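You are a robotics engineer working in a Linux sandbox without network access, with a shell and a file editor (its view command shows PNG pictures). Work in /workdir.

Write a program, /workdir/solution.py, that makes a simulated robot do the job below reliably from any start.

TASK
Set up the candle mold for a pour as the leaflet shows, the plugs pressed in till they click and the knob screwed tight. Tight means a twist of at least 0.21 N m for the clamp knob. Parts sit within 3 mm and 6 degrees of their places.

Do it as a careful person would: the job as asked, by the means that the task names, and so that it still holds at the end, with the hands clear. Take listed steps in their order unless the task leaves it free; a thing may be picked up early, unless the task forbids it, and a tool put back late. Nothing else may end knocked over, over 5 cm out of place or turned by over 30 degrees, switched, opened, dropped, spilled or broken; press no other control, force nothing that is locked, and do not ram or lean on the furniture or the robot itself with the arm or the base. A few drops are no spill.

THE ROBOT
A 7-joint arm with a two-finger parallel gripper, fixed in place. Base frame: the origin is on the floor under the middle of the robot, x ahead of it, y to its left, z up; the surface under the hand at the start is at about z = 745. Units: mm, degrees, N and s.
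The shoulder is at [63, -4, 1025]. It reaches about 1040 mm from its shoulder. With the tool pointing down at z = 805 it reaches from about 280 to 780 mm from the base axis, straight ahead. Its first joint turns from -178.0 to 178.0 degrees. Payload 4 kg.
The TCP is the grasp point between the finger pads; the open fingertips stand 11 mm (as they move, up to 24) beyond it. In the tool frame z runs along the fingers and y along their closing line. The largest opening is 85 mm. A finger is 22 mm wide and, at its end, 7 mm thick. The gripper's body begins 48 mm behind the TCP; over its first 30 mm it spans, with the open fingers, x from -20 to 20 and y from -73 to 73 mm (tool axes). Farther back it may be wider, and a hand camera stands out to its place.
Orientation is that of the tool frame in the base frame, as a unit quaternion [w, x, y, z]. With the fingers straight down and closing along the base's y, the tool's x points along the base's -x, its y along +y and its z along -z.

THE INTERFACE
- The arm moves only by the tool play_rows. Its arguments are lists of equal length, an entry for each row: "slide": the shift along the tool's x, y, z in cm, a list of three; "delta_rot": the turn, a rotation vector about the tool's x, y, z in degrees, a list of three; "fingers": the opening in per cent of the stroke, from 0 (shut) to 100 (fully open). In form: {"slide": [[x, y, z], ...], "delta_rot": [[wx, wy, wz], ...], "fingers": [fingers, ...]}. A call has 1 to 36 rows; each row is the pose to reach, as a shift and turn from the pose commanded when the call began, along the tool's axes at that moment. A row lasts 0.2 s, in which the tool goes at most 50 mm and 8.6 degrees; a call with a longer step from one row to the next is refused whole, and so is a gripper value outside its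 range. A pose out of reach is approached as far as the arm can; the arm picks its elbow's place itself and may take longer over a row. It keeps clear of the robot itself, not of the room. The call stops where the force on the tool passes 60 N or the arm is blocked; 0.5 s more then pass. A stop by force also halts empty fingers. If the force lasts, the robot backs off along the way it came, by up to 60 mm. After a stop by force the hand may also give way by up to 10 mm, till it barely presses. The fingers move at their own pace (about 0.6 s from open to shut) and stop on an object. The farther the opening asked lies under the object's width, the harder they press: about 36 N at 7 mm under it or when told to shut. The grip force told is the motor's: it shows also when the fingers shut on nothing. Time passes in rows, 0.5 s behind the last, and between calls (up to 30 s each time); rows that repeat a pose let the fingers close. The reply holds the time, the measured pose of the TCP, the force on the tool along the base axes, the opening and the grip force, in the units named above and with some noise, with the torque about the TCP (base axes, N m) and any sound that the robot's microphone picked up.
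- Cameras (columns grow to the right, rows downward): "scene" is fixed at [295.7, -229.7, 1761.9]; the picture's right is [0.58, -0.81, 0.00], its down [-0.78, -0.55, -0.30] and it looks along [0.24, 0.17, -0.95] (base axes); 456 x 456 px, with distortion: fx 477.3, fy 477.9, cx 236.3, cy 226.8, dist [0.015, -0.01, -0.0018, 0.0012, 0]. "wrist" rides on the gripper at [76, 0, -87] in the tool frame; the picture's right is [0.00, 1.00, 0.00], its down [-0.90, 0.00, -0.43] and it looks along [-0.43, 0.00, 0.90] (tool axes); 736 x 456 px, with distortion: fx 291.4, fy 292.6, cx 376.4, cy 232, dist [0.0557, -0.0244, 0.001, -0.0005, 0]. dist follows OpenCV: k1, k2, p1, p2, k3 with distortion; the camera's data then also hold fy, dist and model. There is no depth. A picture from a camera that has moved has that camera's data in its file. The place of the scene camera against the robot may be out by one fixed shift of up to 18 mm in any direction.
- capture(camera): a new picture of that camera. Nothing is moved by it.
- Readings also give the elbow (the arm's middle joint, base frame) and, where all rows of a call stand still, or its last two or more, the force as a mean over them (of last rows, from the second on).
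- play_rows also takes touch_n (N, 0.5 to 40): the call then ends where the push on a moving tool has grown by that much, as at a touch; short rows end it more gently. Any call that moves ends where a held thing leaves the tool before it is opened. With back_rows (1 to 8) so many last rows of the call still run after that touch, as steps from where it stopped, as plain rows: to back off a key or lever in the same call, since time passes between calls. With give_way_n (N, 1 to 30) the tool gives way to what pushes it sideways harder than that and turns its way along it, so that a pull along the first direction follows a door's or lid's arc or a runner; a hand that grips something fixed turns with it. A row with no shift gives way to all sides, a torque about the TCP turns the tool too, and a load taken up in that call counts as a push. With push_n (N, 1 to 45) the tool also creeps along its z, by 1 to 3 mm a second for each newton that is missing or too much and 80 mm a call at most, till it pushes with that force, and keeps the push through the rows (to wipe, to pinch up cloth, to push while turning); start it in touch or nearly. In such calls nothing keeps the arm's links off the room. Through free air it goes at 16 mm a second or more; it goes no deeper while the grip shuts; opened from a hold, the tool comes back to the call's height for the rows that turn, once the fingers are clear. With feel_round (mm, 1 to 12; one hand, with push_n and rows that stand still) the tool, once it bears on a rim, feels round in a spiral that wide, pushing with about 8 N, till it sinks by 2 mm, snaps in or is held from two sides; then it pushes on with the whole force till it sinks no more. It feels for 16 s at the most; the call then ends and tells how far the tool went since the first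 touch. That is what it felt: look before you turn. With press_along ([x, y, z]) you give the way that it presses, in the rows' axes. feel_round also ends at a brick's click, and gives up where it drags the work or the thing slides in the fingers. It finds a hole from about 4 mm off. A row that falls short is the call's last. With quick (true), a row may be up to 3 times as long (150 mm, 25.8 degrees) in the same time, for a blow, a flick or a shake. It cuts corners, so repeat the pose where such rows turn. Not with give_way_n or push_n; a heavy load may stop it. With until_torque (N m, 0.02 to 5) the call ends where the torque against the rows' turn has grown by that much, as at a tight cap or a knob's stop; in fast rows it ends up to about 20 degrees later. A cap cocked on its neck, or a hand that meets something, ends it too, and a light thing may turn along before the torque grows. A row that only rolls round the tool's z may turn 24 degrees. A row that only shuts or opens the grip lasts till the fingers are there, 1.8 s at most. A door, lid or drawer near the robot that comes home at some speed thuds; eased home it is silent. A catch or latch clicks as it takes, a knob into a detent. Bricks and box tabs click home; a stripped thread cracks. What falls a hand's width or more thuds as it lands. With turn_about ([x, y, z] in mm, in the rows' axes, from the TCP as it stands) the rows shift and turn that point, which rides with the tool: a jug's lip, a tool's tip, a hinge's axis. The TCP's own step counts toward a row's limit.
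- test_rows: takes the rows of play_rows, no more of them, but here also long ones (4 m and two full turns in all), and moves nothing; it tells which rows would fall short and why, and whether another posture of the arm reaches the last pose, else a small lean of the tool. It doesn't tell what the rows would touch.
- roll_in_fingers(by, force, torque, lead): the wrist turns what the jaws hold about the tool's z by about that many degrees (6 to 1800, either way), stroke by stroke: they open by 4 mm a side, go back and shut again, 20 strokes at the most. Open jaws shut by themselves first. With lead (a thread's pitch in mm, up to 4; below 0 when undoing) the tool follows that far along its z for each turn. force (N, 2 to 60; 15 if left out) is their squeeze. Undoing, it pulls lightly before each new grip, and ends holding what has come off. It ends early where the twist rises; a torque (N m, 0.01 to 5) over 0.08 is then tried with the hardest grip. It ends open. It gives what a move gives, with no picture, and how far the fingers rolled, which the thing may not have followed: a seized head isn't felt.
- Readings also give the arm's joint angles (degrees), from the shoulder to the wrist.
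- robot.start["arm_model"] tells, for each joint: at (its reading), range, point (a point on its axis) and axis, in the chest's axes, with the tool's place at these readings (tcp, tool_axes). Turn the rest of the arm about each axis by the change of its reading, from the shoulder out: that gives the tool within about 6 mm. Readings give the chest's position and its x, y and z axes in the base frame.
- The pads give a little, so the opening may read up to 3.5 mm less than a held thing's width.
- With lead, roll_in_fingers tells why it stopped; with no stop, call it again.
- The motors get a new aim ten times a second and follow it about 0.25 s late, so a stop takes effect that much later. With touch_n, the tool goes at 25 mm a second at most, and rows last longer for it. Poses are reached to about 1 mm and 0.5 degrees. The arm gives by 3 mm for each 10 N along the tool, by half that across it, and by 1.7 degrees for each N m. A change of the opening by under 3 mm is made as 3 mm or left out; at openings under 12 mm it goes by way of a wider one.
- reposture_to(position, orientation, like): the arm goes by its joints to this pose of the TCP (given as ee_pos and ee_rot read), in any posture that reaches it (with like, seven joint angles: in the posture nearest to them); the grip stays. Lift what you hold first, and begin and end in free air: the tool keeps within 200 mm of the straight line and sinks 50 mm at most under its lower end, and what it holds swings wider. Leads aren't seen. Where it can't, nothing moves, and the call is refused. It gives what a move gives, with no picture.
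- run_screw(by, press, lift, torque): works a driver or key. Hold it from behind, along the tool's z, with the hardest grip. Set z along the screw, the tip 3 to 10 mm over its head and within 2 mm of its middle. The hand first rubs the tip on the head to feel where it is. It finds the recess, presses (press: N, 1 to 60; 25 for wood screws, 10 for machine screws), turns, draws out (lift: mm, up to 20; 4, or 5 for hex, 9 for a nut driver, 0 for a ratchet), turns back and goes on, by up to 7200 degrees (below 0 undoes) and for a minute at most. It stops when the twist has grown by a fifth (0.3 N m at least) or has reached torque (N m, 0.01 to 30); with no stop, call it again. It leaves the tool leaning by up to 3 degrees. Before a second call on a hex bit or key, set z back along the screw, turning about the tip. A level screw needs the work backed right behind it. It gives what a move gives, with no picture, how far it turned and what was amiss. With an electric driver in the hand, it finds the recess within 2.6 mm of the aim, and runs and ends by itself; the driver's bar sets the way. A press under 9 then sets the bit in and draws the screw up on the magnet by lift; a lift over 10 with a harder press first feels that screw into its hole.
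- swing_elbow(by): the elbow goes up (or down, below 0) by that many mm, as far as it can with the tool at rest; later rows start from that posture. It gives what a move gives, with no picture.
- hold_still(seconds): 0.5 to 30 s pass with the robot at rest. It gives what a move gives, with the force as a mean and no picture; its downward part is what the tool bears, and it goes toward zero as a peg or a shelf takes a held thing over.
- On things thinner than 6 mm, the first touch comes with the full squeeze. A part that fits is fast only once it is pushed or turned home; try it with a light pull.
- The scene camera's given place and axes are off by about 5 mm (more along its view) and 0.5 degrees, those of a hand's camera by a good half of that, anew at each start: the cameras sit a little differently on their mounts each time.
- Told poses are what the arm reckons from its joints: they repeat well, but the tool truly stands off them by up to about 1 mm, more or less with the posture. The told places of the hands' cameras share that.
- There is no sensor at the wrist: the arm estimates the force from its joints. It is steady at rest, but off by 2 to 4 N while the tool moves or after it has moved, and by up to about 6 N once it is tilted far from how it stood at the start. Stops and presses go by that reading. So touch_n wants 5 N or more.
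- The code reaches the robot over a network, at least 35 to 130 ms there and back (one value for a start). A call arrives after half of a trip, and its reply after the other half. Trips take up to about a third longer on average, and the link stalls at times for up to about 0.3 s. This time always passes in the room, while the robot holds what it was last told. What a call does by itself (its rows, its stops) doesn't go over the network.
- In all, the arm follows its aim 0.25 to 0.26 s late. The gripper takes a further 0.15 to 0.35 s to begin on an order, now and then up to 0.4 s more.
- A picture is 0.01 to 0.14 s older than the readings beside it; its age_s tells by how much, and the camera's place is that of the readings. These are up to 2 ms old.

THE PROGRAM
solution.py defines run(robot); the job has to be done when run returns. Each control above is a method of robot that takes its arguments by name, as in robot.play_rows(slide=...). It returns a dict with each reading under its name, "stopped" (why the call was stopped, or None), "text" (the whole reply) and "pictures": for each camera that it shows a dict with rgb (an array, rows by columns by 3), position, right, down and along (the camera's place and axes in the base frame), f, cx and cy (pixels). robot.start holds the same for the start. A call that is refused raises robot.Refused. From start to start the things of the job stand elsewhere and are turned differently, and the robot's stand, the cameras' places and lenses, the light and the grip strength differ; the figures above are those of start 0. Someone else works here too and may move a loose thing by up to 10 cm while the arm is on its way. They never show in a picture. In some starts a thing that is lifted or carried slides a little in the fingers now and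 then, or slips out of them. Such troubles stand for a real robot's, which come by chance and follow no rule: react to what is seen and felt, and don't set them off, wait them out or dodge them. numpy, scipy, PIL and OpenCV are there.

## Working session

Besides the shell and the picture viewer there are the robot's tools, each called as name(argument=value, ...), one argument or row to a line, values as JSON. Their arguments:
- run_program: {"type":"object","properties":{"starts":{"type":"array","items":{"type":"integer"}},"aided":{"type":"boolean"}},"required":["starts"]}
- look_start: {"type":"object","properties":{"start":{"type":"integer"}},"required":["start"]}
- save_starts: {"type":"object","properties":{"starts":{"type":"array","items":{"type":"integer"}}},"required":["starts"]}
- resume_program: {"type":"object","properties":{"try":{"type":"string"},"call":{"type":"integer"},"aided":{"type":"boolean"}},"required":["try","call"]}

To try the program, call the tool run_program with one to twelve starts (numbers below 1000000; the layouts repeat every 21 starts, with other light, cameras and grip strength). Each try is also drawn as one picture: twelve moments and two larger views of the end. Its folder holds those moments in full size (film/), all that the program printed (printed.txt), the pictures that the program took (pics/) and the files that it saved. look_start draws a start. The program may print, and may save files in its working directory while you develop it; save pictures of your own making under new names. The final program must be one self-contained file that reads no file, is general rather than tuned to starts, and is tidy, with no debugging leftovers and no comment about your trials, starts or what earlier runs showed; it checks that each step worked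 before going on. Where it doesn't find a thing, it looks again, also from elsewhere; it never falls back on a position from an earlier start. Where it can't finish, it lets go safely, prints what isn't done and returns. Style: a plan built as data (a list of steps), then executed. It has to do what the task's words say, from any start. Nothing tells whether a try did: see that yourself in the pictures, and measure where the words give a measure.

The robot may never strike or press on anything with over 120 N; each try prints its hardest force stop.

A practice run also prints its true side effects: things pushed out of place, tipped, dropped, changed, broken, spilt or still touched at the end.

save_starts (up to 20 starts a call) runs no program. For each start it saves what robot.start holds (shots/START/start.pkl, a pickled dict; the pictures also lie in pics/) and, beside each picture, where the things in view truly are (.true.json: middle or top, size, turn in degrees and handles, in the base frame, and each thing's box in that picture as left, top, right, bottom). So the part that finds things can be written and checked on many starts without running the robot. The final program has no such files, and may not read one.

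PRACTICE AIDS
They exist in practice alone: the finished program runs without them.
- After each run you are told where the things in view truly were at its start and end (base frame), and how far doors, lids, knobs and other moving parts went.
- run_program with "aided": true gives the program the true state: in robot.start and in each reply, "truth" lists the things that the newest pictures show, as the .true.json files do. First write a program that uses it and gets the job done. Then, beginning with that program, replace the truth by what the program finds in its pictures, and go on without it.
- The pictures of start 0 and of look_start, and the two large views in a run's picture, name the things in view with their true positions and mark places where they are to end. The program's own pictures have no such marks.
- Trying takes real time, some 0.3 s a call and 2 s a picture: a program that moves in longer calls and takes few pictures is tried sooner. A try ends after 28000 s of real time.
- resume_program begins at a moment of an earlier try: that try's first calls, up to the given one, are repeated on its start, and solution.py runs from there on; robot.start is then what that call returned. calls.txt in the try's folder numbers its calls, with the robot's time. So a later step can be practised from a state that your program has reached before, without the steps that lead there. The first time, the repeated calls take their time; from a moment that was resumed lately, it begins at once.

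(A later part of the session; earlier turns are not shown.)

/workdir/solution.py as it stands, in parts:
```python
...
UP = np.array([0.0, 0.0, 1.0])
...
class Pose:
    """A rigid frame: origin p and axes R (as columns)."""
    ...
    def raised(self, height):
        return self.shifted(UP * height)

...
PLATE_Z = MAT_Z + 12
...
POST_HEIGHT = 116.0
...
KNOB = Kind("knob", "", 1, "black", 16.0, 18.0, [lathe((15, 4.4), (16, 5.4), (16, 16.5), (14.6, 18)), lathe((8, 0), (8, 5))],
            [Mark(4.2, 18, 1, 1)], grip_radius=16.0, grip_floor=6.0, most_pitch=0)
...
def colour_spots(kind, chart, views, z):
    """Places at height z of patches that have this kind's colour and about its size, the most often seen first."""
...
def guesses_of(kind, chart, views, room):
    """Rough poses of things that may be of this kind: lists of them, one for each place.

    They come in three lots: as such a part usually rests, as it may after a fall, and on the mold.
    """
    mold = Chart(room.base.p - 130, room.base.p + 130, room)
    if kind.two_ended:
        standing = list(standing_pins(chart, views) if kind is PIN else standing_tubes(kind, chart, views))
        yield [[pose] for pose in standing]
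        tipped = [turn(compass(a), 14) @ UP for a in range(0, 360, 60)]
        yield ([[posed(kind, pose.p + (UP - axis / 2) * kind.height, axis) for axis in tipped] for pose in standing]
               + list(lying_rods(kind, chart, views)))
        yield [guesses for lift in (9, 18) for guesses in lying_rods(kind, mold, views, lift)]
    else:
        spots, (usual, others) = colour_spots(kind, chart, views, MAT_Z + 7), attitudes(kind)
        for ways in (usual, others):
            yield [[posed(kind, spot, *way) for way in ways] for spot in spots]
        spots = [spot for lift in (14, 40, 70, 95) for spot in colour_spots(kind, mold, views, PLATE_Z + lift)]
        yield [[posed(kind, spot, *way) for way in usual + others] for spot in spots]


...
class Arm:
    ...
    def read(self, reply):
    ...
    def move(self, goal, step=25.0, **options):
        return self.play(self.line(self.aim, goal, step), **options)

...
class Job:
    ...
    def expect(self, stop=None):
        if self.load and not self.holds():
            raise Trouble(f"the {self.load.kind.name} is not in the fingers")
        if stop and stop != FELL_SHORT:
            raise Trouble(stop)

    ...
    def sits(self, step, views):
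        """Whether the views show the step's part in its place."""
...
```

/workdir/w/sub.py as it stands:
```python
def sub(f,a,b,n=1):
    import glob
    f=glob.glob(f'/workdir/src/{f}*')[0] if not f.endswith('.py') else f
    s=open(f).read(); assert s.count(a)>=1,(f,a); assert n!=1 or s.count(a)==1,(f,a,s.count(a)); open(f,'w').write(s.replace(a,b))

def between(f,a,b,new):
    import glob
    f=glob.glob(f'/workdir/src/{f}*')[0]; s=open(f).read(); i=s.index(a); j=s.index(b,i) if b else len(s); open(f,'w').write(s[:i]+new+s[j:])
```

```bash
cd /workdir; cat src/60_arm.py src/70_plan.py
```

```text
# ---------------------------------------------------------------- the arm

FULL_OPENING = 85.0
ROWS_PER_CALL = 36
FELL_SHORT = "the arm fell short of its goal"


def tool_axes(heading, pointing=-UP):
    """Axes of the tool with its camera on the side of heading and its fingers along pointing."""
    return swing(-UP, pointing) @ turn(UP, heading) @ np.diag([1.0, -1.0, -1.0])


def leaning(towards, lean):
    """The direction that points down, but by lean degrees towards a compass angle."""
    return compass(towards) * np.sin(np.radians(lean)) - UP * np.cos(np.radians(lean))


class Arm:
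    """Moves the tool to poses in the base frame and keeps the newest readings."""

    def __init__(self, robot):
        self.robot = robot
        model, chest = robot.start["arm_model"], np.array(robot.start["chest position"], float)
        joints = model["point"] + chest
        self.chain = list(zip(joints, model["axis"], model["at"]))
        self.chain_end = Pose(model["tcp"] + chest, Rotation.from_matrix(np.transpose(model["tool_axes"])).as_matrix())
        self.shoulder = np.r_[joints[0, :2], joints[1, 2]]
        self.upper_arm, self.forearm = norm(joints[3] - joints[1]), norm(joints[5] - joints[3])
        self.hand = norm(np.subtract(model["tcp"], model["point"][5]))
        self.mount = CAMERA
        self.camera_offsets = []
        self.opening = FULL_OPENING
        self.sounds = []
        self.read(robot.start)
        self.aim = self.pose

    def read(self, reply):
        w, x, y, z = reply["ee_rot"]
        self.reply = reply
        self.pose = Pose(reply["ee_pos"], Rotation.from_quat([x, y, z, w]).as_matrix())
        self.joints = np.array(reply["joint angles"], float)
        self.width = float(reply["gripper_width"])
        self.force = np.array(reply["wrist_force"], float)
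        self.sounds += [line for line in reply.get("text", "").splitlines() if line.startswith("heard")]
        return reply

    # -- reach

    def wrist_frame(self, position, pointing):
        """With the elbow up: the first six joint angles, and the tool's x for a last joint at zero."""
        to_wrist = position - self.hand * pointing - self.shoulder
        far, a, b = norm(to_wrist), self.upper_arm, self.forearm
        bend = np.degrees(np.arccos(np.clip((far ** 2 - a * a - b * b) / (2 * a * b), -1, 1)))
        lift = np.degrees(np.arccos(np.clip((far ** 2 + a * a - b * b) / (2 * a * far), -1, 1)))
        azimuth, slope = bearing(to_wrist), angle_between(to_wrist, UP) - lift
        forearm = leaning(azimuth, 180 - slope - bend)
        side = compass(azimuth + 90)
        twist = np.degrees(np.arctan2(pointing @ side, pointing @ np.cross(side, forearm)))
        angles = [azimuth, slope, 0.0, bend, -twist, angle_between(forearm, pointing)]
        return angles, unit(forearm - (forearm @ pointing) * pointing)

    def posture(self, pose):
        angles, x = self.wrist_frame(pose.p, pose.axis)
        return angles + [float(np.degrees(np.arctan2(pose.R[:, 1] @ x, pose.R[:, 0] @ x)))]

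    def tool_at(self, angles):
        moved = Pose(np.zeros(3))
        for (point, axis, at), angle in zip(self.chain, angles):
            R = turn(axis, angle - at)
            moved = moved * Pose(point - R @ point, R)
        return moved * self.chain_end

    def reaches(self, pose):
        _, _, _, elbow, twist, wrist, roll = self.posture(pose)
        return 21 < elbow < 138 and abs(twist) < 125 and 14 < wrist < 110 and abs(roll) < 152

    def is_twisted(self):
        """Whether the wrist has turned over into a posture in which its joints soon run out of range."""
        twist, wrist, roll = self.joints[4:]
        return wrist < -8 or abs(twist) > 125 or abs(roll) > 170

    def is_awkward(self, pose):
        """Whether the wrist would be near to straight or to the end of its range."""
        twist, wrist = self.posture(pose)[4:6]
        return abs(twist) > 60 or not 30 < wrist < 100

    def azimuth(self, point):
        return bearing(point - self.shoulder)

    # -- paths

    def line(self, start, goal, step):
        """Poses on the straight way, at most step mm apart."""
        spin = turn_vector(start.R.T @ goal.R)
        count = int(max(np.ceil(norm(goal.p - start.p) / step), np.ceil(norm(spin) / min(step / 4 + 1, 8.2)), 1))
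        return [Pose(start.p + (goal.p - start.p) * s, start.R @ from_turn_vector(spin * s))
                for s in np.arange(1, count + 1) / count]

    def sweep(self, start, goal, step):
        """Like line, but eased, keeping the wrist bent and the last joint within its range."""
        bends, rolls = np.transpose([self.posture(start)[5:], self.posture(goal)[5:]])
        tipping = turn_vector(swing(start.axis, goal.axis))
        fine = []
        for s in np.linspace(0, 1, 41):
            position, z = start.p + (goal.p - start.p) * s, from_turn_vector(tipping * s) @ start.axis
            least = min(45.0, bends[0] + 60 * s, bends[1] + 60 * (1 - s)) - 1
            for _ in range(60):
                angles, x = self.wrist_frame(position, z)
                if angles[5] < least:
                    z = unit(z + 0.02 * leaning(angles[0], -40))
                else:
                    break
            x = turn(z, -(rolls[0] + (rolls[1] - rolls[0]) * s)) @ self.wrist_frame(position, z)[1]
            fine.append(Pose(position, np.c_[x, np.cross(z, x), z]))
        effort = np.cumsum([0] + [max(norm(b.p - a.p) / step, norm(turn_vector(a.R.T @ b.R)) / 8.0, 1e-6)
                                  for a, b in zip(fine, fine[1:])])
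        count = int(np.ceil(effort[-1])) + 1
        pace = np.cumsum([0.5] + [1.0] * (count - 2) + [0.5]) if count > 1 else np.ones(1)
        poses = []
        for place in np.interp(pace / pace[-1] * effort[-1], effort, np.arange(41)):
            a, b = fine[min(int(place), 39)], fine[min(int(place), 39) + 1]
            s = place - min(int(place), 39)
            poses.append(Pose(a.p + (b.p - a.p) * s, a.R @ from_turn_vector(turn_vector(a.R.T @ b.R) * s)))
        return poses

    # -- moves

    def play(self, poses, **options):
        """Runs through the poses. Gives why the arm stopped early, or None."""
        for first in range(0, len(poses), ROWS_PER_CALL):
            rows = [self.aim.inverse() * pose for pose in poses[first:first + ROWS_PER_CALL]]
            reply = self.read(self.robot.play_rows(
                slide=[(row.p / 10).tolist() for row in rows],
                delta_rot=[turn_vector(row.R).tolist() for row in rows],
                fingers=[100 * self.opening / FULL_OPENING] * len(rows), **options))
            last = poses[first + len(rows) - 1]
            self.aim = Pose(last.p, Rotation.from_matrix(last.R).as_matrix())
            sprung = self.pose.p - self.give()
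            short = norm(sprung - last.p) - 0.1 * norm(self.force)
            askew = norm(turn_vector(last.R.T @ self.pose.R))
            if reply["stopped"] or "push_n" in options or short > 2.5:
                self.aim = Pose(sprung, self.aim.R)
            if askew > 1.5:
                self.aim = Pose(self.aim.p, self.pose.R)
            if reply["stopped"]:
                return reply["stopped"]
            if "push_n" not in options and (short > 5 or askew > 6):
                return FELL_SHORT
        return None

    def follow(self, poses, careful):
        """Like play, but backs off if blocked, and raises a sunken elbow: if careful, after every few rows."""
        count, limit = (8, 14) if careful else (ROWS_PER_CALL, 30)
        for first in range(0, len(poses), count):
            if abs(self.joints[2]) > limit:
                self.raise_elbow()
            if stop := self.play(poses[first:first + count]):
                if "blocked" in stop:
                    here = np.argmin([norm(backed(pose, self.hand).p - backed(self.pose, self.hand).p) for pose in poses])
                    self.move(poses[max(here - 2, 0)], 15.0)
                return stop
        return None

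    def give(self):
        """How far the force on the tool holds it off the commanded place."""
        if norm(self.force) < 6:
            return np.zeros(3)
        return self.pose.R @ (vec(0.15, 0.15, 0.3) * (self.force @ self.pose.R))

    def move(self, goal, step=25.0, **options):
        return self.play(self.line(self.aim, goal, step), **options)

    def settle(self, goal, tolerance=0.55):
        """Takes out what the arm misses of a pose in free air."""
        for _ in range(3):
            shift, rotation = goal.p - self.pose.p, goal.R @ self.pose.R.T
            if norm(self.force) > 9 or (norm(shift * vec(1, 1, 0.5)) < tolerance and norm(turn_vector(rotation)) < 0.7):
                break
            self.move(Pose(self.aim.p + 0.7 * shift, rotation @ self.aim.R), 12.0)

    def grip(self, opening):
        self.opening = float(np.clip(opening, 0, FULL_OPENING))
        return self.play([self.aim] * 2)

    def reposture(self, goal):
        """Goes by the joints to a pose in free air, in the usual posture. Gives whether it could."""
        x, y, z, w = Rotation.from_matrix(goal.R).as_quat()
        try:
            self.read(self.robot.reposture_to(position=goal.p.tolist(), orientation=[w, x, y, z],
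                                              like=[float(angle) for angle in self.posture(goal)]))
        except self.robot.Refused:
            return False
        self.aim = self.pose
        return True

    def bend_to(self, angles):
        """Leads the tool along the way that it goes when the joints turn evenly to these angles."""
        for _ in range(4):
            change = angles - self.joints
            if abs(change[3:]).max() < 18:
                break
            way = [self.aim] + [self.tool_at(self.joints + change * s)
                                for s in np.linspace(0, 1, int(abs(change).max() / 5) + 2)[1:]]
            stop = self.play([pose for a, b in zip(way, way[1:]) for pose in self.line(a, b, 45.0)])
            if stop and stop != FELL_SHORT:
                return stop
            self.raise_elbow()
        return None

    def raise_elbow(self):
        self.read(self.robot.swing_elbow(by=150))

    def roll(self, **how):
        """Turns what the fingers hold. Gives by how many degrees, and why it stopped."""
        reply = self.read(self.robot.roll_in_fingers(**how))
        self.aim, self.opening = self.pose, self.width
        return abs(float(reply["fingers rolled"])), reply["stopped"] or ""

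    def heard(self, sound):
        return any(sound in line for line in self.sounds)

    def look(self):
        picture = self.robot.capture(camera="wrist")["pictures"]["wrist"]
        axes = Rotation.from_matrix(np.c_[picture["right"], picture["down"], picture["along"]]).as_matrix()
        tool = Pose(picture["position"], axes) * CAMERA.inverse()
        self.camera_offsets.append(self.pose.p - tool.p)
        return View(picture, tool.shifted(np.median(self.camera_offsets, 0)), self.width, self.mount)


# ---------------------------------------------------------------- choosing how to take and put a part

LEAST_GAP = 3.0
TRAVEL_GAP = 16.0
CRUISING_HEIGHT = 95.0    # of the empty hand above the table, over any part that may stand there
SLIDE = 22.0              # by which a long part may sink in the fingers and still be held
UPRIGHT_PITCH = 52        # up to this pitch in the hand, a part can be stood on the table
PITCHES = (0, 5, 10, 15, 20, 25, 30, 37, 45, 52, 60, 75, 90, 105, 122, 128, 135, 142)


def holding(kind, pitch):
    """The pose of a part in the tool frame, with the tool leaning by pitch about its closing line."""
    tip, side = fingertip_reach(2 * kind.grip_radius), np.sign(pitch)
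    R = turn(vec(0, 1, 0), pitch) @ np.diag([1.0, -1.0, -1.0])
    axis = R[:, 2]
    if kind is PIN and abs(pitch) >= 45:
        corner = vec(-11 * side, 0, tip)
        return Pose(corner + 1.4 * side * R[:, 0] - axis * (kind.grip_floor + 12), R)
    if kind.two_ended:
        height = max(kind.grip_floor + 14 - abs(pitch) / 4, kind.height / 2)
        return Pose(vec(0, 0, tip - 14 + min(abs(pitch) / 9, 5)) - axis * height, R)
    if UPRIGHT_PITCH < abs(pitch) < 120:
        return Pose(vec(0, 0, tip - 8) - axis * kind.height / 2, R)
    on_axis, low_corner = vec(np.clip(pitch / 4, -5, 5), 0, tip - 3), vec(8 * side, 0, tip - 3)
    if abs(pitch) > 120:
        on_axis, low_corner = on_axis * vec(-1, 1, 1), low_corner * vec(-1, 1, 1)
    height = kind.grip_floor + 3 if abs(pitch) <= UPRIGHT_PITCH else kind.height - 5.5
    return Pose(on_axis + axis * (axis @ (low_corner - on_axis) - height), R)


def pitch_of(hold):
    return angle_between(hold.axis, -UP)


def breadth(kind, hold):
    """How wide a part is along the closing line, where the fingers pass it."""
    radius = kind.grip_radius if pitch_of(hold) < UPRIGHT_PITCH + 4 or kind is CROSS else kind.radius
    skew = min(abs(hold.axis[1]), 1.0)
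    return 2 * radius * np.sqrt(1 - skew ** 2) + kind.height * skew


def open_width(kind, hold, tight=False):
    return float(np.clip(breadth(kind, hold) + (6 if tight else 13), 12.5, FULL_OPENING))


def parking_tilts(kind, hold):
    """The tilts at which a held part may be set down, the best first.

    A tube or pin that cannot be stood is laid down. Other parts are set down as nearly upright
    as the hand can lean, and tip the rest of the way by themselves.
    """
    if kind.two_ended:
        return [90] if kind is PIN else [0, 90]
    return np.arange(max(pitch_of(hold) - 68, 0), pitch_of(hold) + 1, 4)


@dataclass
class Grasp:
    tool: Pose
    hold: Pose            # the part in the tool frame
    pitch: float
    cost: float
    tight: bool           # whether the fingers open barely wider than the part, and may graze other things


class Planner:
    """Chooses poses and routes that the arm reaches and that keep the hand off all things."""

    def __init__(self, arm, room):
        self.arm, self.room = arm, room
        self.unlucky = []         # poses of the tool that have led to trouble

    def reaches(self, pose):
        return self.arm.reaches(pose) and (not self.room or self.room.is_off_walls(pose))

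    def price(self, kind, hold, tool, cloud, rise, tight=False):
        """What a tight or awkward pose of the hand round a part costs; infinite if it will not do."""
        poses, wide = [tool, backed(tool, kind.hover), tool.raised(rise)], open_width(kind, hold, tight)
        if not all(map(self.reaches, poses)):
            return np.inf
        if min(self.room.headroom(tool, opening) for opening in (wide, 2 * kind.grip_radius)) < -0.5:
            return np.inf
        gap = min(self.room.clearance(pose, wide, cloud) for pose in poses + [backed(tool, kind.hover / 2)])
        if gap < (0.7 if tight else LEAST_GAP):
            return np.inf
        twist, wrist, roll = self.arm.posture(tool)[4:]
        strain = 0.04 * abs(twist) + 0.3 * max(0.0, 40 - wrist, wrist - 90) + 0.02 * abs(roll)
        mishaps = sum(norm(tool.p - other.p) < 15 and norm(turn_vector(other.R.T @ tool.R)) < 18 for other in self.unlucky)
        return 2 * max(0.0, 8 - gap) + max(0.0, 15 - gap) + strain + 12 * mishaps

    def putting(self, kind, hold, target, rise, without=()):
        """The best pose of the tool that has a held part at its target, and its price."""
        if pitch_of(hold) > kind.most_pitch + 4:
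            return None, np.inf
        cloud = self.room.cloud(target.p, without)
        tools = [spun(target, spin) * hold.inverse() for spin in np.arange(0, 360, kind.period or 7.5)]
        return min(((tool, self.price(kind, hold, tool, cloud, rise)) for tool in tools), key=lambda pair: pair[1])

    def grasps(self, part):
        kind = part.kind
        frames = [part.pose, flipped(kind, part.pose)] if kind.two_ended else [part.pose]
        most = 90 if kind.two_ended else UPRIGHT_PITCH if kind is CROSS else 180
        holds = [(sign * pitch, shift, (holding(kind, sign * pitch) * Pose(UP * shift)).inverse())
                 for pitch in PITCHES if pitch <= most for sign in (1, -1)
                 for shift in ((0, 12, -12, 24, -24) if kind.two_ended and pitch >= 75 else (0,))]
        for frame, spin in itertools.product(frames, np.arange(0, 360, 10.0)):
            turned = spun(frame, spin + bearing(frame.R[2]) * (part.pose.tilt > 1))
            for pitch, shift, hold in holds:
                tool = turned * hold
                if tool.axis[2] < -0.5:
                    cost = 0.5 * abs(pitch) + 0.1 * angle_between(tool.axis, -UP) + 20 * abs(tool.R[2, 1]) + 0.3 * abs(shift)
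                    yield from (Grasp(tool, tool.inverse() * frame, pitch, cost + 30 * tight, tight) for tight in (False, True))

    def far_grasps(self, part):
        """Grasps from the robot's side for a tube that has rolled far out, however it lies between the fingers."""
        if part.kind.family != "tube" or part.pose.tilt < 80:
            return
        for aside, lean, short in itertools.product(range(-40, 41, 5), range(20, 66, 5), (5, 15)):
            heading = self.arm.azimuth(part.middle) + aside
            tool = backed(Pose(part.middle + 4 * UP, tool_axes(heading, leaning(heading, lean))), short)
            hold = min((tool.inverse() * frame for frame in (part.pose, flipped(part.kind, part.pose))), key=pitch_of)
            if breadth(part.kind, hold) < FULL_OPENING - 6:
                yield Grasp(tool, hold, pitch_of(hold), 60 + breadth(part.kind, hold) + short, False)

    def grasp(self, part, target=None, rise=0.0, like=None, without=()):
        """The best grasp of a part, on its way to a target if it has one, or None.

        With like, one near that pose; with without, as if those parts were not there.
        """
        kind, best, prices = part.kind, None, {}
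        cloud = self.room.cloud(part.middle, [part, *without])
        options = [*self.grasps(part), *self.far_grasps(part)]
        for grasp in options if like else ():
            grasp.cost += 0.15 * norm(turn_vector(like.R.T @ grasp.tool.R))
        for grasp in sorted(options, key=lambda grasp: grasp.cost):
            if best and grasp.cost > best.cost:
                break
            grasp.cost += self.price(kind, grasp.hold, grasp.tool, cloud, 25.0, grasp.tight)
            if target and grasp.cost < (best.cost if best else np.inf):
                if kind.period or grasp.pitch not in prices:
                    prices[grasp.pitch] = self.putting(kind, grasp.hold, target, rise, [part])[1]
                grasp.cost += min(prices[grasp.pitch], 35.0 if abs(grasp.pitch) <= UPRIGHT_PITCH else 70.0)
            if grasp.cost < (best.cost if best else np.inf):
                best = grasp
        return best

    def blockers(self, part):
        """The loose parts that have to go before the hand can take this one."""
        others = [other for other in self.room.loose if other is not part and other.kind is not PIN]
        others.sort(key=lambda other: norm(other.middle - part.middle))
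        for count in (1, 2):
            for group in itertools.combinations(others[:4], count):
                if self.grasp(part, without=group):
                    return list(group)
        return []

    def is_handy(self, part, cloud):
        """Whether a lying tube or pin can be taken so that it need not be laid down again."""
        return any(abs(grasp.pitch) <= UPRIGHT_PITCH and not grasp.tight
                   and self.price(part.kind, grasp.hold, grasp.tool, cloud, 25.0) < 15 for grasp in self.grasps(part))

    def free_spots(self, size, away):
        """Level places with room for a thing of this radius, at least away from the hand; the handiest first."""
        room, cloud, rim, spots = self.room, self.room.cloud(), circle(size + 10, 0, 16), []
        for spot in room.base.p + cuboid(np.arange(-260, 141, 20), np.arange(-400, 401, 20), (0,)):
            levels = room.level(spot + rim)
            free = np.linalg.norm(cloud[:, :2] - spot[:2], axis=1).min() - size
            way = norm((spot - self.arm.pose.p)[:2])
            if (levels.min() == levels.max() <= MAT_Z and free > 25 and way >= away and spot[0] > 380
                    and 340 < norm((spot - self.arm.shoulder)[:2]) < 650):
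                cost = way + 0.5 * norm(spot - room.base.p) + 6 * max(0, 60 - free)
                spots.append((cost, np.r_[spot[:2], levels[0]]))
        return [spot for _, spot in sorted(spots, key=lambda pair: pair[0])[:25]]

    def parking(self, load, away=0.0):
        """A pose of the tool that sets a held part down where it is easy to take again, or None."""
        kind, hold, cloud = load.kind, load.pose, self.room.cloud()
        for tilt in parking_tilts(kind, hold):
            upward = turn(np.cross(hold.axis, -UP), tilt) @ hold.axis
            if angle_between(upward, -UP) > 69:
                continue
            laid = kind.two_ended and tilt
            for spot in self.free_spots(kind.height / 2 if laid else kind.radius, away):
                tools = []
                for spin in range(0, 360, 15):
                    tool = Pose(spot, turn(UP, spin) @ swing(upward, UP))
                    tools.append(tool.shifted(spot - np.r_[kind.middle(tool * hold)[:2], lowest(kind, tool * hold)]))
                prices = [self.price(kind, hold, tool, cloud, 25.0) + 0.03 * norm(turn_vector(self.arm.pose.R.T @ tool.R))
                          for tool in tools]
                for i in np.argsort(prices)[:6]:
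                    if prices[i] < 18 and (not laid or self.is_handy(Part(kind, tools[i] * hold), cloud)):
                        return tools[i]
        return None

    def lifted(self, pose, rise):
        """The pose raised, and drawn in toward the shoulder as far as the reach needs."""
        if rise < 1:
            return pose
        inward = -compass(self.arm.azimuth(pose.p))
        options = (pose.shifted(UP * rise + inward * distance) for distance in range(0, 100, 5))
        return next((option for option in options if self.arm.reaches(option)), pose.raised(rise))

    def is_clear(self, tool, cloud, load=None, headroom=TRAVEL_GAP):
        room, opening = self.room, self.arm.opening
        if room.clearance(tool, opening, cloud) < TRAVEL_GAP or room.headroom(tool, opening) < headroom:
            return False
        if not load:
            return True
        sunk = (tool * load.pose).raised(-SLIDE * load.kind.two_ended)
        return (room.gap_round(load.kind, tool * load.pose, cloud) >= TRAVEL_GAP - 5
                and room.gap_round(load.kind, sunk, cloud) >= LEAST_GAP)

    def passing_height(self, tool, cloud, load, cruising):
        headroom = CRUISING_HEIGHT if cruising else TRAVEL_GAP
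        rises = (rise for rise in range(0, 250, 10) if self.is_clear(self.lifted(tool, rise), cloud, load, headroom))
        return tool.p[2] + next(rises, 250)

    def route(self, goal, load=None):
        """Rows to a pose that pass no higher than the things on the way make necessary."""
        arm, cloud = self.arm, self.room.cloud()
        across = [arm.aim] + arm.sweep(arm.aim, goal, 30.0)
        far = [min(norm((tool.p - end.p)[:2]) for end in (arm.aim, goal)) > 60 for tool in across]
        heights = np.array([self.passing_height(tool, cloud, load, away and not load) for tool, away in zip(across, far)])
        raised = heights > np.array([tool.p[2] for tool in across])
        apart = abs(np.arange(len(across))[:, None] - np.arange(len(across)))
        slopes = np.where(raised, heights - 25 * np.maximum(apart - 1, 0), -np.inf).max(1)
        heights = ndimage.grey_closing(np.maximum(heights, slopes), size=5, mode="nearest")
        corners = [self.lifted(tool, z - tool.p[2]) for tool, z in zip(across, heights)]
        rows = arm.line(arm.aim, corners[0], 25.0) if corners[0] is not arm.aim else []
        for a, b in zip(corners, corners[1:]):
            rows += arm.line(a, b, 42.0)
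        return rows + arm.line(corners[-1], goal, 20.0) + [goal] * (corners[-1] is not across[-1])

    def side_view(self, tool):
        """A pose near the given one that has the camera look at the same place from another side."""
        cloud = self.room.cloud(tool.p)
        rolls = sorted((-70, 70, -50, 50), key=lambda roll: (-abs(roll), abs(self.arm.posture(spun(tool, roll))[6])))
        options = (backed(spun(tool, roll), back) for back in (0, 25, 50, 75, 100) for roll in rolls)
        return next((pose for pose in options if self.reaches(pose) and self.is_clear(pose, cloud)
                     and all(map(self.room.is_off_walls, self.arm.line(pose, tool, 60.0)))), self.lifted(tool, 80))

    def viewpoint(self, spot, distance):
        """A pose in which the camera looks down at a spot, the tool leaning out as far as it must."""
        azimuth = self.arm.azimuth(spot)
        sight = vec(-np.sin(np.radians(20)), 0, np.cos(np.radians(20)))
        for lean in range(12, 60, 2):
            R = tool_axes(azimuth, leaning(azimuth, lean))
            tool = Pose(spot - R @ (distance * sight + CAMERA.p), R)
            if self.reaches(tool) and (not self.room or self.is_clear(tool, self.room.cloud(tool.p))):
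                return tool
        return None
```

```bash
cd /workdir; cat src/80_job.py; cat w/dev.py
```

```text
# ---------------------------------------------------------------- the plan

@dataclass(eq=False)
class Step:
    kind: Kind
    spot: np.ndarray      # where it goes, in the frame of the mold base
    seat: float           # the height of its underside above the plate when it is home
    entry: float          # how far above that it first meets what it goes into or onto
    rest: float           # how far above that it comes to rest by itself
    finish: str = ""      # the method of Job that brings it home from there
    spin: float = 0.0

    def __str__(self):
        return f"step {PLAN.index(self) + 1} ({self.kind.name})"

    @property
    def clear(self):
        """How far above its seat it is free of everything."""
        over_pin = self.kind.family == "tube"
        return (PIN_SEAT + PIN.height - self.seat if over_pin else self.entry) + (SLIDE + 6 if self.kind.two_ended else 14)


PLAN = ([Step(PLUGS[size], spot, 0.0, 5.0, 1.2, "press_till_click") for size, spot in SOCKETS]
        + [Step(PIN, spot, PIN_SEAT, 13.5, 0.0) for _, spot in SOCKETS]
        + [Step(TUBES[size], spot, 6.0, 14.0, 0.0) for size, spot in SOCKETS]
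        + [Step(RINGS[size], spot, 70.2, 23.3, 0.0, spin=45) for size, spot in SOCKETS]
        + [Step(CROSS, vec(0, 0, 0), 86.1, 30.0, 0.0),
           Step(KNOB, vec(0, 0, 0), 101.8, 14.0, 7.5, "screw_tight")])

TRIES_PER_STEP = 20
FREE_AIR = 1050.0         # the height at which the hand may swing about
PLUG_PUSH = 45.0
THREAD_PITCH = 1.25
KNOB_TORQUE = 0.32

# Spots to look at, from the mold base: the first round, and a wider one for what that one missed.
ROUNDS = ([(-110, y) for y in (-360, -120, 120, 360)] + [(130, y) for y in (360, 120, -120, -360)],
          [(170, y) for y in (-440, -240, 0, 240, 440)] + [(-170, y) for y in (440, 240, 0, -240, -440)])
SOCKET_VIEWS = ((-135, 0), (-85, 22), (-30, -12), (30, 22), (85, -12), (135, 8))      # heading, lean
TABLE_SPOTS = [vec(600, y, MAT_Z) for y in (150, 350, -50, -250, 500)]                # to look for the base


# ---------------------------------------------------------------- carrying it out

class Trouble(Exception):
    """Something did not go as planned."""


def centred(kind, hold, width):
    """A part's pose in the tool frame after the fingers have drawn it into their middle, and square if they could."""
    flat = vec(1, 0, 1)
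    R = swing(hold.axis, hold.axis * flat) @ hold.R if width < 2 * kind.radius + 2 else hold.R
    return Pose(kind.middle(hold) * flat - R[:, 2] * kind.height / 2, R)


class Job:
    def __init__(self, robot):
        self.mishaps = (Trouble, robot.Refused, ValueError)
        self.arm = Arm(robot)
        self.planner = Planner(self.arm, None)
        self.room = None
        self.base = None          # the mold base as last seen
        self.base_moved = False
        self.attempt = None       # the pose of the tool that is being tried for taking a part
        self.load = None          # the part in the hand, posed in the tool frame
        self.done = {}            # the part that each finished step has put in place

    # -- moving

    def holds(self):
        return bool(self.load) and self.arm.width > max(2 * self.load.kind.grip_radius - 7, 2.0)

    def expect(self, stop=None):
        if self.load and not self.holds():
            raise Trouble(f"the {self.load.kind.name} is not in the fingers")
        if stop and stop != FELL_SHORT:
            raise Trouble(stop)

    def travel(self, goal):
        arm = self.arm
        if arm.is_twisted() and norm(goal.p - arm.aim.p) > 100:
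            self.unwind()
        for attempt in range(3):
            rows = self.planner.route(goal, self.load) if self.room else arm.sweep(arm.aim, goal, 40.0)
            stop = arm.follow(rows, careful=attempt > 0 or any(map(arm.is_awkward, rows)))
            self.expect(stop)
            if not stop:
                return
            if attempt or arm.is_twisted():
                self.unwind()
        raise Trouble(FELL_SHORT)

    def unwind(self):
        """Rises above everything, and there brings the arm back into its usual posture."""
        arm = self.arm
        log('UNWIND') #DEV
        for _ in range(4):
            stop = arm.move(self.planner.lifted(arm.aim, FREE_AIR - arm.aim.p[2]), 35.0)
            self.expect(stop)
            if not stop:
                break
            self.expect(arm.move(spun(arm.aim, np.copysign(20, arm.joints[6]))))
        azimuth, (twist, wrist, roll) = arm.azimuth(self.base.p if self.base else TABLE_SPOTS[0]), arm.joints[4:]
        bent = np.copysign(35, wrist)
        for wrist_joints in ((twist, bent, roll / 2), (0, bent, 0), (0, 75, 0)):
            self.expect(arm.bend_to(vec(azimuth, 5, 0, 100, *wrist_joints)))

    def let_go(self):
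        load, self.load = self.load, None
        self.arm.grip(open_width(load.kind, load.pose))
        self.expect(self.arm.move(backed(self.arm.aim, load.kind.hover), 18.0))

    # -- looking

    def views_from(self, poses):
        views = []
        for pose in filter(None, poses):
            self.travel(pose)
            views.append(self.arm.look())
        return views

    def views_of(self, spots, distance):
        self.arm.opening = FULL_OPENING
        return self.views_from(self.planner.viewpoint(np.r_[spot[:2], MAT_Z], distance) for spot in spots)

    def chart(self, centre=None, half=None):
        """A chart of the table round a place, or of all of it."""
        base = self.room.base.p
        low, high = vec(TABLE_FRONT, base[1] - 560), vec(base[0] + 340, base[1] + 560)
        if centre is not None:
            centre = np.clip(centre[:2], low, high)
            low, high = np.maximum(low, centre - half), np.minimum(high, centre + half)
        return Chart(low, high, self.room)

    def survey(self):
        """Finds the mold base, sets the camera right by it, and finds all that stands round it."""
        arm, table = self.arm, Chart((TABLE_FRONT, -600), (950, 800))
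        first = self.planner.viewpoint(TABLE_SPOTS[0], 380)
        if self.room or not arm.reposture(first):
            self.travel(first)
        self.room = self.planner.room = None
        for spot in TABLE_SPOTS:
            base = find_base(table, self.views_of([spot], 380))
            if not base:
                continue
            headings = [arm.azimuth(base.p) + heading for heading, _ in SOCKET_VIEWS]
            axes = [tool_axes(heading, leaning(heading, lean)) for heading, (_, lean) in zip(headings, SOCKET_VIEWS)]
            views = self.views_from(Pose(base.p - R[:, 2] * 185, R) for R in axes)
            self.travel(backed(arm.aim, 50))
            views += self.views_of([base.p[:2] + offset for offset in ROUNDS[0]], 380)
            mount, base, miss = calibrate(base, views)
            m = CAMERA.inverse() * mount; log('mount', m.p, turn_vector(m.R), 'base', base.p, base.yaw, miss) #DEV
            if miss < 0.45 and shows_base(views[0], base, []) and shows_base(views[5], base, []):
                break
        else:
            raise Trouble("the mold base was not found")
        if self.base and abs(wrap(base.yaw - self.base.yaw)) > 90:
            base = spun(base, 180)
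        arm.mount, self.base, self.base_moved = mount, base, False
        self.room = self.planner.room = Room(base, find_mat(table, views), find_leaflet(views), find_walls(views, base))
        log('walls', self.room.walls - base.p[1]) #DEV
        for step, part in self.done.items():
            part.pose = self.target(step)
            self.room.seated.append(part)
        self.rescan(self.chart(), views)
        if not self.room.is_complete():
            self.rescan(self.chart(), views + self.views_of([base.p[:2] + offset for offset in ROUNDS[1]], 340))

    def rescan(self, chart, views):
        """Brings what is known of the parts on a chart up to date."""
        room, doubtful = self.room, []
        for step, part in list(self.done.items()):
            if not step.finish and self.is_on_top(step) and room.in_sight(part, views) > 2:
                seen = refined(part.kind, [part.pose], views)
                log(' still', step, seen.middle - part.middle, round(seen.pose.tilt, 1), round(seen.score, 2)) #DEV
                if seen.score < 0.25 or seen.score > seen.kind.likely and differ(seen.kind, seen.pose, part.pose, 6.0, 9.0):
                    log('UNSEATED', step.kind.name, step.spot) #DEV
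                    room.seated.remove(self.done.pop(step))
                    doubtful.append(seen)
        for part in list(room.loose):
            if chart.contains(part.middle) and room.in_sight(part, views) > 1:
                seen = refined(part.kind, [part.pose], views)
                room.loose.remove(part)
                (room.loose if seen.score > seen.kind.sure and not room.is_seated(seen) else doubtful).append(seen)
        room.add(find_parts(chart, views, room, doubtful))
        log('rescan', len(room.loose), len(room.seated), '; '.join(f'{p.kind.name} {p.middle.round()} t{p.pose.tilt:.0f} {p.score:.2f}' for p in room.loose)) #DEV

    def inspect(self, place):
        """Looks at a place from four sides."""
        middle = vec(np.clip(place[0], 420, self.base.p[0] + 110), place[1])
        spots = [middle + offset for offset in ((-60, -80), (-60, 80), (60, 80), (60, -80))]
        self.rescan(self.chart(place, 240), self.views_of(spots, 310))

    def search(self, near=None):
        """Looks for the parts that are not accounted for: near a place first, then everywhere."""
        base = self.base.p
        if near is not None:
            self.inspect(near)
        for offsets in ROUNDS:
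            if near is None or not self.room.is_complete():
                self.rescan(self.chart(), self.views_of([base[:2] + offset for offset in offsets], 340))
                near = base

    def review(self, views, without=None):
        """Checks that the loose parts in sight still lie where they did. Gives whether they all do."""
        for part in list(self.room.loose):
            near = [view for view in views if norm(view.pose.p - part.middle) < 290 and self.room.in_sight(part, [view])]
            if near and part is not without:
                pose = fit(part.kind, part.pose, near, SIDEWAYS, (3, 2))
                if max(agreement(part.kind, pose, [view]) for view in near) < 0.3:
                    log('GONE', part.kind.name, part.middle, [round(agreement(part.kind, pose, [view]), 2) for view in near]) #DEV
                    self.room.refute(part)
                    if part.score > part.kind.sure:
                        self.search(part.middle)
                        return False
        return True

    def target(self, step):
        base = self.room.base
        return spun(Pose(base.to_world(step.spot + UP * step.seat), base.R), step.spin)

    def is_on_top(self, step):
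        later = PLAN[PLAN.index(step) + 1:]
        return not any(other in self.done and (norm(other.spot - step.spot) < 1 or other.kind is CROSS) for other in later)

    def sits(self, step, views):
        """Whether the views show the step's part in its place."""
        kind, target = step.kind, self.target(step)
        if len(views) > 1:
            pose = refined(kind, [target], views).pose
        else:
            pose = fit(kind, target, views, SIDEWAYS, (4, 3, 2, 1.5))
        score = agreement(kind, pose, views)
        log(' sits', kind.name, len(views), kind.middle(pose) - kind.middle(target), round(pose.tilt, 1), round(score, 2)) #DEV
        return score > (0.3 if len(views) > 1 else 0.5) and not differ(kind, pose, target, 5.0 if kind is PIN else 2.7, 5.5)

    # -- taking

    def seen_closely(self, part, views):
        """The part as two close views show it, or None if it is not in both."""
        kind = part.kind
        seen = refined(kind, [part.pose], views)
        if not kind.two_ended:
            options = [seen, refined(kind, [flipped(kind, seen.pose)], views)]
            if seen.score < kind.sure:
                options.append(refined(kind, [posed(kind, part.middle, *way) for way in itertools.chain(*attitudes(kind))], views))
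            log(' ways', [(round(o.pose.tilt), round(o.score, 2), round(self.room.unrest(o), 2)) for o in options]) #DEV
            seen = max(options, key=lambda option: option.score - self.room.unrest(option))
        log(' seen', seen.middle, 'moved', seen.middle - part.middle, 'tilt', round(seen.pose.tilt, 1), [round(agreement(kind, seen.pose, [v]), 2) for v in views]) #DEV
        worst = min(agreement(kind, seen.pose, [view]) for view in views)
        if seen.score < kind.passable or worst < kind.passable - 0.09 or self.room.is_seated(seen):
            return None
        if kind.family == "ring":
            seen.pose = with_spokes_on_axes(seen, views)
        return seen

    def grasp_for(self, step, part, like=None):
        return self.planner.grasp(part, self.target(step) if part.kind is step.kind else None, step.clear, like)

    def choose(self, step):
        """The part to take next and its grasp, or None: one for this step, or else one that is in its way."""
        room = self.room

        def cost(option):
            part, grasp = option
            on_mold = room.level(part.middle) > MAT_Z
            return grasp.cost + 60 * max(0, part.kind.sure - part.score) + 40 * room.refutals(part) - 200 * on_mold

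        def graspable(parts):
            return [(part, grasp) for part in parts if (grasp := self.grasp_for(step, part))]

        wanted = [part for part in room.loose if part.kind is step.kind]
        options = graspable(wanted)
        if not options and room.mistaken is step.kind:
            options = graspable(other for part in wanted for other in self.planner.blockers(part))
        return min(options, key=cost, default=None)

    def approach(self, step):
        """Brings the hand over the part to take next and looks at it closely. Gives the part and its grasp."""
        arm, room = self.arm, self.room
        for _ in range(5):
            if not (choice := self.choose(step)):
                break
            part, grasp = choice
            log('take', part.kind.name, part.middle, 'pitch', grasp.pitch, 'tight' * grasp.tight, 'cost', round(grasp.cost, 1)) #DEV
            arm.opening, self.attempt = open_width(part.kind, grasp.hold, grasp.tight), grasp.tool
            hover = backed(grasp.tool, part.kind.hover)
            views = self.views_from([self.planner.side_view(hover), hover])
            seen = self.seen_closely(part, views)
            if not seen:
                room.refute(part)
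                self.search(part.middle)
                continue
            shifted = differ(part.kind, seen.pose, part.pose, 8.0, 12.0)
            part.pose, part.score = seen.pose, seen.score
            if self.review(views, without=part) and not shifted:
                if grasp := self.grasp_for(step, part, like=grasp.tool):
                    arm.opening, self.attempt = open_width(part.kind, grasp.hold, grasp.tight), grasp.tool
                    return part, grasp
        room.mistaken, self.attempt = step.kind, None
        self.search()
        raise Trouble(f"no {step.kind.name} was found that the hand can take")

    def take(self, part, grasp):
        """Takes and lifts a part. At a lying pin the fingertips first feel for the floor."""
        arm, kind, tool = self.arm, part.kind, grasp.tool
        hover, thin = backed(tool, kind.hover), kind is PIN and part.pose.tilt > 60
        if norm(hover.p - arm.aim.p) > 8 or norm(turn_vector(hover.R.T @ arm.aim.R)) > 12:
            self.travel(hover)
        self.expect(arm.move(backed(tool, kind.hover - 16), 12.0))
        arm.move(tool.raised(2.0 * thin), 5.0, touch_n=10)
        if norm(arm.pose.p - tool.p) > 4 + 2 * thin:
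            raise Trouble(f"something is in the way of the fingers at the {kind.name}")
        if thin and arm.move(tool.raised(-6), 1.5, touch_n=6):
            arm.move(arm.aim.raised(-2), 1.0)
            tool = tool.raised(arm.pose.p[2] - tool.p[2] + 0.5)
        arm.grip(2 * kind.grip_radius - 9)
        self.load = Part(kind, centred(kind, arm.pose.inverse() * tool * grasp.hold, arm.width))
        log(' hold off', self.load.pose.p - grasp.hold.p, 'width', arm.width) #DEV
        self.room.loose.remove(part)
        self.expect()
        self.expect(arm.move(arm.aim.raised(25), 9.0))
        self.attempt = None

    # -- putting

    def park(self, away=0.0):
        """Sets the part in the hand down, to be taken anew."""
        arm, load = self.arm, self.load
        for _ in range(3):
            tool = self.planner.parking(load, away)
            if not tool:
                raise Trouble(f"there is no room to set the {load.kind.name} down")
            log('park', load.kind.name, tool.p) #DEV
            self.travel(tool.raised(SLIDE + 4))
            if self.hold_is_kept(arm.look()):
                break
        arm.move(arm.aim.raised(-SLIDE - 14), 4.0, touch_n=6)
        self.expect()
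        part = Part(load.kind, arm.pose * load.pose)
        self.room.loose.append(part)
        self.let_go()
        if part.pose.tilt > 8 and not part.kind.two_ended:
            self.search(part.middle)

    def hold_is_kept(self, view):
        """Whether the part lies in the hand as thought. If it does not, corrects what is thought."""
        load = self.load
        if load.kind is PIN:
            return True
        seen, score = hold_in(view, load)
        if score < 0.3 or not differ(load.kind, seen, load.pose, 1.6, 3.0):
            return True
        load.pose = seen
        return False

    def line_up(self, step):
        """Brings the held part over its place. Gives the tool's pose for its seat, or None if there is none."""
        room, load = self.room, self.load
        for _ in range(4):
            put, price = self.planner.putting(step.kind, load.pose, self.target(step), step.clear)
            if price == np.inf:
                return None
            self.travel(put.raised(step.clear))
            view = self.arm.look()
            if not self.hold_is_kept(view):
                continue
            if not shows_base(view, room.base, room.seated + [Part(load.kind, view.tool * load.pose)]):
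                self.base_moved = True
                raise Trouble("the mold base is not where it was")
            return put
        return None

    def lower(self, step, put, feeling):
        """Lowers the held part onto its place. Gives whether it went down as far as it should."""
        arm, above = self.arm, put.raised(step.entry + 4)

        def height():
            self.expect()
            return arm.pose.p[2] - put.p[2] - step.rest

        if not arm.move(above, 5.0, touch_n=12):
            arm.settle(above)
            arm.move(arm.aim.raised(step.rest - step.entry - 12), 2.5, touch_n=8)
        log(' touched at', arm.pose.p - put.p) #DEV
        if feeling and 1.5 < height() < step.entry + 3:
            arm.play([arm.aim] * 10, push_n=10, feel_round=5, press_along=(-UP @ arm.aim.R).tolist())
            log(' felt to', arm.pose.p - put.p) #DEV
        return height() < (8.0 if step.kind is PIN else 2.5)

    def gauge_pin(self, step, put):
        """Finds how far the pin has slid in the fingers, by touching the plug's top with it beside the hole."""
        arm, beside = self.arm, put.shifted(8 * put.R[:, 1])
        self.expect(arm.move(beside.raised(step.clear), 10.0))
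        touched = arm.move(beside.raised(step.entry - 6), 3.0, touch_n=8)
        slid = arm.pose.p[2] - put.p[2] - step.entry
        log(' pin slid', slid) #DEV
        if touched and abs(slid) > 2:
            self.load.pose = self.load.pose.shifted(-slid * UP @ put.R)
        self.expect(arm.move(arm.aim.raised(12), 6.0))

    def press_till_click(self, step):
        arm = self.arm
        arm.play([arm.aim] * 12, push_n=PLUG_PUSH)
        for _ in range(4):
            if arm.heard("snap") or arm.force[2] > PLUG_PUSH + 9:
                break
            arm.play([arm.aim.raised(-1.2)] * 3)
        for _ in range(3):
            if arm.force[2] > 10:
                arm.move(Pose(arm.pose.p, arm.aim.R), 5.0)
        return arm.heard("snap")

    def screw_tight(self, step):
        """Turns the knob down till it is tight, taking it squarely anew for each round.

        If it binds early or does not take, undoes it again.
        """
        arm, knob, turned, stop = self.arm, self.load, 0.0, ""
        needed, knob.pose = 360 * step.rest / THREAD_PITCH, holding(KNOB, 0)
        home = self.target(step).p + UP * knob.pose.p[2]
        while "torque" not in stop and turned < 2 * needed:
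            arm.grip(open_width(KNOB, knob.pose))
            height = step.rest * max(0.0, 1 - turned / needed)
            arm.move(Pose(home + UP * height, tool_axes(bearing(arm.aim.R[:, 0]))), 4.0, touch_n=10)
            rolled, stop = arm.roll(by=1800, force=15, torque=KNOB_TORQUE, lead=THREAD_PITCH)
            turned += max(rolled, 180.0)
        log(' turned', turned, stop) #DEV
        if "torque" in stop and turned > 0.6 * needed:
            return True
        for _ in range(6):
            arm.roll(by=-1800, force=25, lead=-THREAD_PITCH)
            if arm.width < 2 * KNOB.grip_radius + 2:
                break
        arm.grip(2 * KNOB.grip_radius - 9)
        return False

    def straighten(self, step, tool, views):
        """Turns a seated ring whose spokes are askew, gripping it in the pose in which the tool let it go."""
        arm, kind, target, wide = self.arm, step.kind, self.target(step), self.arm.opening
        for _ in range(2):
            ring = Part(kind, fit(kind, target, views, SIDEWAYS, (4, 3, 2, 1.5)))
            askew = wrap(with_spokes_on_axes(ring, views).yaw - target.yaw, kind.period)
            log(' askew', round(askew, 1)) #DEV
            if abs(askew) < 3.5:
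                return
            self.travel(backed(tool, kind.hover))
            if not arm.move(tool, 5.0, touch_n=10):
                arm.grip(2 * kind.grip_radius - 9)
                arm.move(spun(target, -askew) * target.inverse() * tool, 3.0)
                arm.grip(wide)
            self.expect(arm.move(backed(arm.aim, kind.hover), 18.0))
            views = [arm.look()]

    def place(self, step):
        """Puts the held part in its place. Sets it down if it was only in the way, or is held the wrong way."""
        arm = self.arm
        if self.load.kind is not step.kind:
            return self.park(away=180.0)
        arm.sounds.clear()
        for attempt in range(4):
            put = self.line_up(step)
            if not put:
                return self.park()
            if self.lower(step, put, feeling=attempt > 0) or arm.heard("snap"):
                if not step.finish or getattr(self, step.finish)(step):
                    break
            self.expect(arm.move(put.raised(step.clear), 10.0))
            if step.kind is PIN and attempt == 0:
                self.gauge_pin(step, put)
        else:
            return self.park()
        self.done[step] = part = Part(step.kind, self.target(step))
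        self.room.seated.append(part)
        self.room.mistaken, release = None, arm.pose
        self.let_go()
        views = [arm.look()]
        if not self.sits(step, views) or step.kind is KNOB: #DEV
            views += self.views_from([self.planner.side_view(arm.aim)])
            if not self.sits(step, views) and not step.finish:
                self.room.seated.remove(self.done.pop(step))
                self.room.loose.append(part)
                raise Trouble(f"the {step.kind.name} is not seen in its place")
        if step.kind.family == "ring":
            self.straighten(step, release, views)
        self.review(views)

    def empty_hand(self):
        """Sets down what the hand holds, without letting it fall, and backs off."""
        arm = self.arm
        if not self.load:
            arm.move(backed(arm.aim, 25), 9.0)
            return
        try:
            self.expect()
            self.expect(arm.move(arm.aim.raised(25), 9.0))
            self.park()
        except Trouble:
            if self.holds():
                arm.move(arm.aim.raised(-250), 5.0, touch_n=8)
            if self.load:
                self.let_go()

    def recover(self):
        """Gets the hand empty and free, and finds out where things are now."""
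        where = self.arm.pose.p
        if self.attempt:
            self.planner.unlucky.append(self.attempt)
            self.attempt = None
        if self.base_moved and self.room:
            self.room.floors.append((self.base.raised(POST_HEIGHT), vec(190, 190)))
        self.empty_hand()
        if self.room and not self.base_moved:
            self.search(where)

    def carry_out(self, plan):
        """Works through the steps in their order, and mends what goes wrong on the way."""
        tries, troubled = dict.fromkeys(plan, 0), False
        while pending := [step for step in plan if step not in self.done]:
            step = pending[0]
            tries[step] += 1
            if tries[step] > TRIES_PER_STEP:
                return
            log('STEP', step, 'calls', self.arm.robot.n, 'time', self.arm.reply['time']) #DEV
            try:
                if troubled:
                    self.recover()
                    troubled = False
                elif self.base_moved or not self.room:
                    self.survey()
                else:
                    self.take(*self.approach(step))
                    self.place(step)
                    layer = [other for other in plan if other.kind.family == step.kind.family]
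                    if not step.finish and all(other in self.done for other in layer):
                        self.inspect(self.base.p)
            except self.mishaps as trouble:
                print(f"{step}: {trouble}")
                log('TROUBLE', trouble if isinstance(trouble, Trouble) else _tb.format_exc()) #DEV
                troubled = True

    def withdraw(self):
        """Leaves the hand empty and well above the work."""
        try:
            self.empty_hand()
            if self.room:
                self.arm.opening = FULL_OPENING
                self.travel(self.planner.viewpoint(self.base.p, 330))
                self.arm.look() #DEV
        except self.mishaps as trouble:
            print(f"Withdrawing: {trouble}")


def run(robot):
    job = Job(robot)
    job.carry_out(PLAN)
    job.withdraw()
    undone = [str(step) for step in PLAN if step not in job.done]
    print(f"Not done: {', '.join(undone)}." if undone else "The mold is set up.")


# ================= development recorder (not part of the final program)
import pickle as _pk, time as _tm, traceback as _tb, builtins as _bi
_LOG = open('log.txt', 'w'); _VIEWS = []; _VF = open('views.pkl', 'wb')
def log(*a): _bi.print(*a, file=_LOG, flush=True)
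np.set_printoptions(suppress=True, precision=2, linewidth=200)
class _Rec:
    def __init__(s, r): s._r = r; s.start = r.start; s.Refused = r.Refused; s.n = 0
    def __getattr__(s, name):
        f = getattr(s._r, name)
        def g(**kw):
            r = f(**kw); s.n += 1
            opt = {k: v for k, v in kw.items() if k not in ('slide', 'delta_rot', 'fingers', 'position', 'orientation', 'like', 'camera')}
            if 'ee_pos' in r:
                std = ('time', 'ee_', 'wrist_force', 'moment', 'grip', 'joint', 'elbow', 'chest')
                extra = [l[:230] for l in r['text'].split('\n') if not l.startswith(std)]
                log(f"  #{s.n} {name} {len(kw.get('slide', []))} {opt or ''} t={r['time']} p={r['ee_pos']} F={r['wrist_force']} M={r['moment']} w={r['gripper_width']} g={r['grip_force']} J={[round(j) for j in r['joint angles']]}", ' | '.join(extra))
            else: log(f"  #{s.n} {name} view {len(_VIEWS)}" if name == 'capture' else f"  #{s.n} {name} {r['text'][:200]}")
            if name == 'capture': s.pic = r
            return r
        return g
_look = Arm.look
def _rec_look(self):
    v = _look(self); pic = self.robot.pic
    _VIEWS.append(0); _pk.dump(dict(pic=pic['pictures']['wrist'], tool=(v.tool.p, v.tool.R), opening=v.opening, mount=(self.mount.p, self.mount.R), truth=pic.get('truth'), call=self.robot.n), _VF); _VF.flush(); return v
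Arm.look = _rec_look
_run = run
def run(robot):
    t0 = _tm.process_time()
    try: _run(_Rec(robot))
    except Exception: log(_tb.format_exc()); raise
    finally:
        import resource; log('cpu', round(_tm.process_time() - t0), 'rss', resource.getrusage(0).ru_maxrss // 1024)
```

```bash
cd /workdir; cat > w/e.py <<'EOF'
exec(open('/workdir/w/sub.py').read())
sub('50','''        spots = [spot for lift in (14, 40, 70, 95) for spot in colour_spots(kind, mold, views, PLATE_Z + lift)]
''','''        spots = [spot for lift in (14, 40, 70, 95) for spot in colour_spots(kind, mold, views, PLATE_Z + lift)]
        spots.append(room.base.p + UP * POST_HEIGHT)
''')
sub('80','''            self.expect(arm.move(put.raised(step.clear), 10.0))
''','''            self.expect(arm.move(Pose(put.p + UP * step.clear, arm.aim.R), 10.0))
''')
sub('80','''        if not self.sits(step, views) or step.kind is KNOB: #DEV
''','''        if not self.sits(step, views):
''')
EOF
python w/e.py && cp -r src src_022
cat > w/final.sh <<'EOF'
#!/bin/bash
cd /workdir; cat src/*.py | grep -v '#DEV' > solution.py
EOF
chmod +x w/final.sh; w/final.sh; grep -n 'log(\|_tb\|DEV' solution.py; wc solution.py; python -c "import solution"; python -m pyflakes solution.py; awk 'length>130' solution.py | wc -l
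```

```text
719:        layers.append((image if kind is PIN else np.array(np.gradient(np.log(image + 25))),
  2128  12206 101001 solution.py
1Traceback (most recent call last):
  File "/workdir/w/e.py", line 2, in <module>
    sub('50','''        spots = [spot for lift in (14, 40, 70, 95) for spot in colour_spots(kind, mold, views, PLATE_Z + lift)]
    ~~~^^^^^^^^^^^^^^^^^^^^^^^^^^^^^^^^^^^^^^^^^^^^^^^^^^^^^^^^^^^^^^^^^^^^^^^^^^^^^^^^^^^^^^^^^^^^^^^^^^^^^^^^^^^^^^^^^^^^^^^^
    ''','''        spots = [spot for lift in (14, 40, 70, 95) for spot in colour_spots(kind, mold, views, PLATE_Z + lift)]
    ^^^^^^^^^^^^^^^^^^^^^^^^^^^^^^^^^^^^^^^^^^^^^^^^^^^^^^^^^^^^^^^^^^^^^^^^^^^^^^^^^^^^^^^^^^^^^^^^^^^^^^^^^^^^^^^^^^^^^^
            spots.append(room.base.p + UP * POST_HEIGHT)
            ^^^^^^^^^^^^^^^^^^^^^^^^^^^^^^^^^^^^^^^^^^^^
    ''')
    ^^^^
  File "<string>", line 4, in sub
AssertionError: ('/workdir/src/50_find.py', '        spots = [spot for lift in (14, 40, 70, 95) for spot in colour_spots(kind, mold, views, PLATE_Z + lift)]\n')
Traceback (most recent call last):
  File "<string>", line 1, in <module>
    import solution
  File "/workdir/solution.py", line 2051
    views += self.views_from([self.planner.side_view(arm.aim)])
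IndentationError: unexpected indent
python3.13: No module named pyflakes
```

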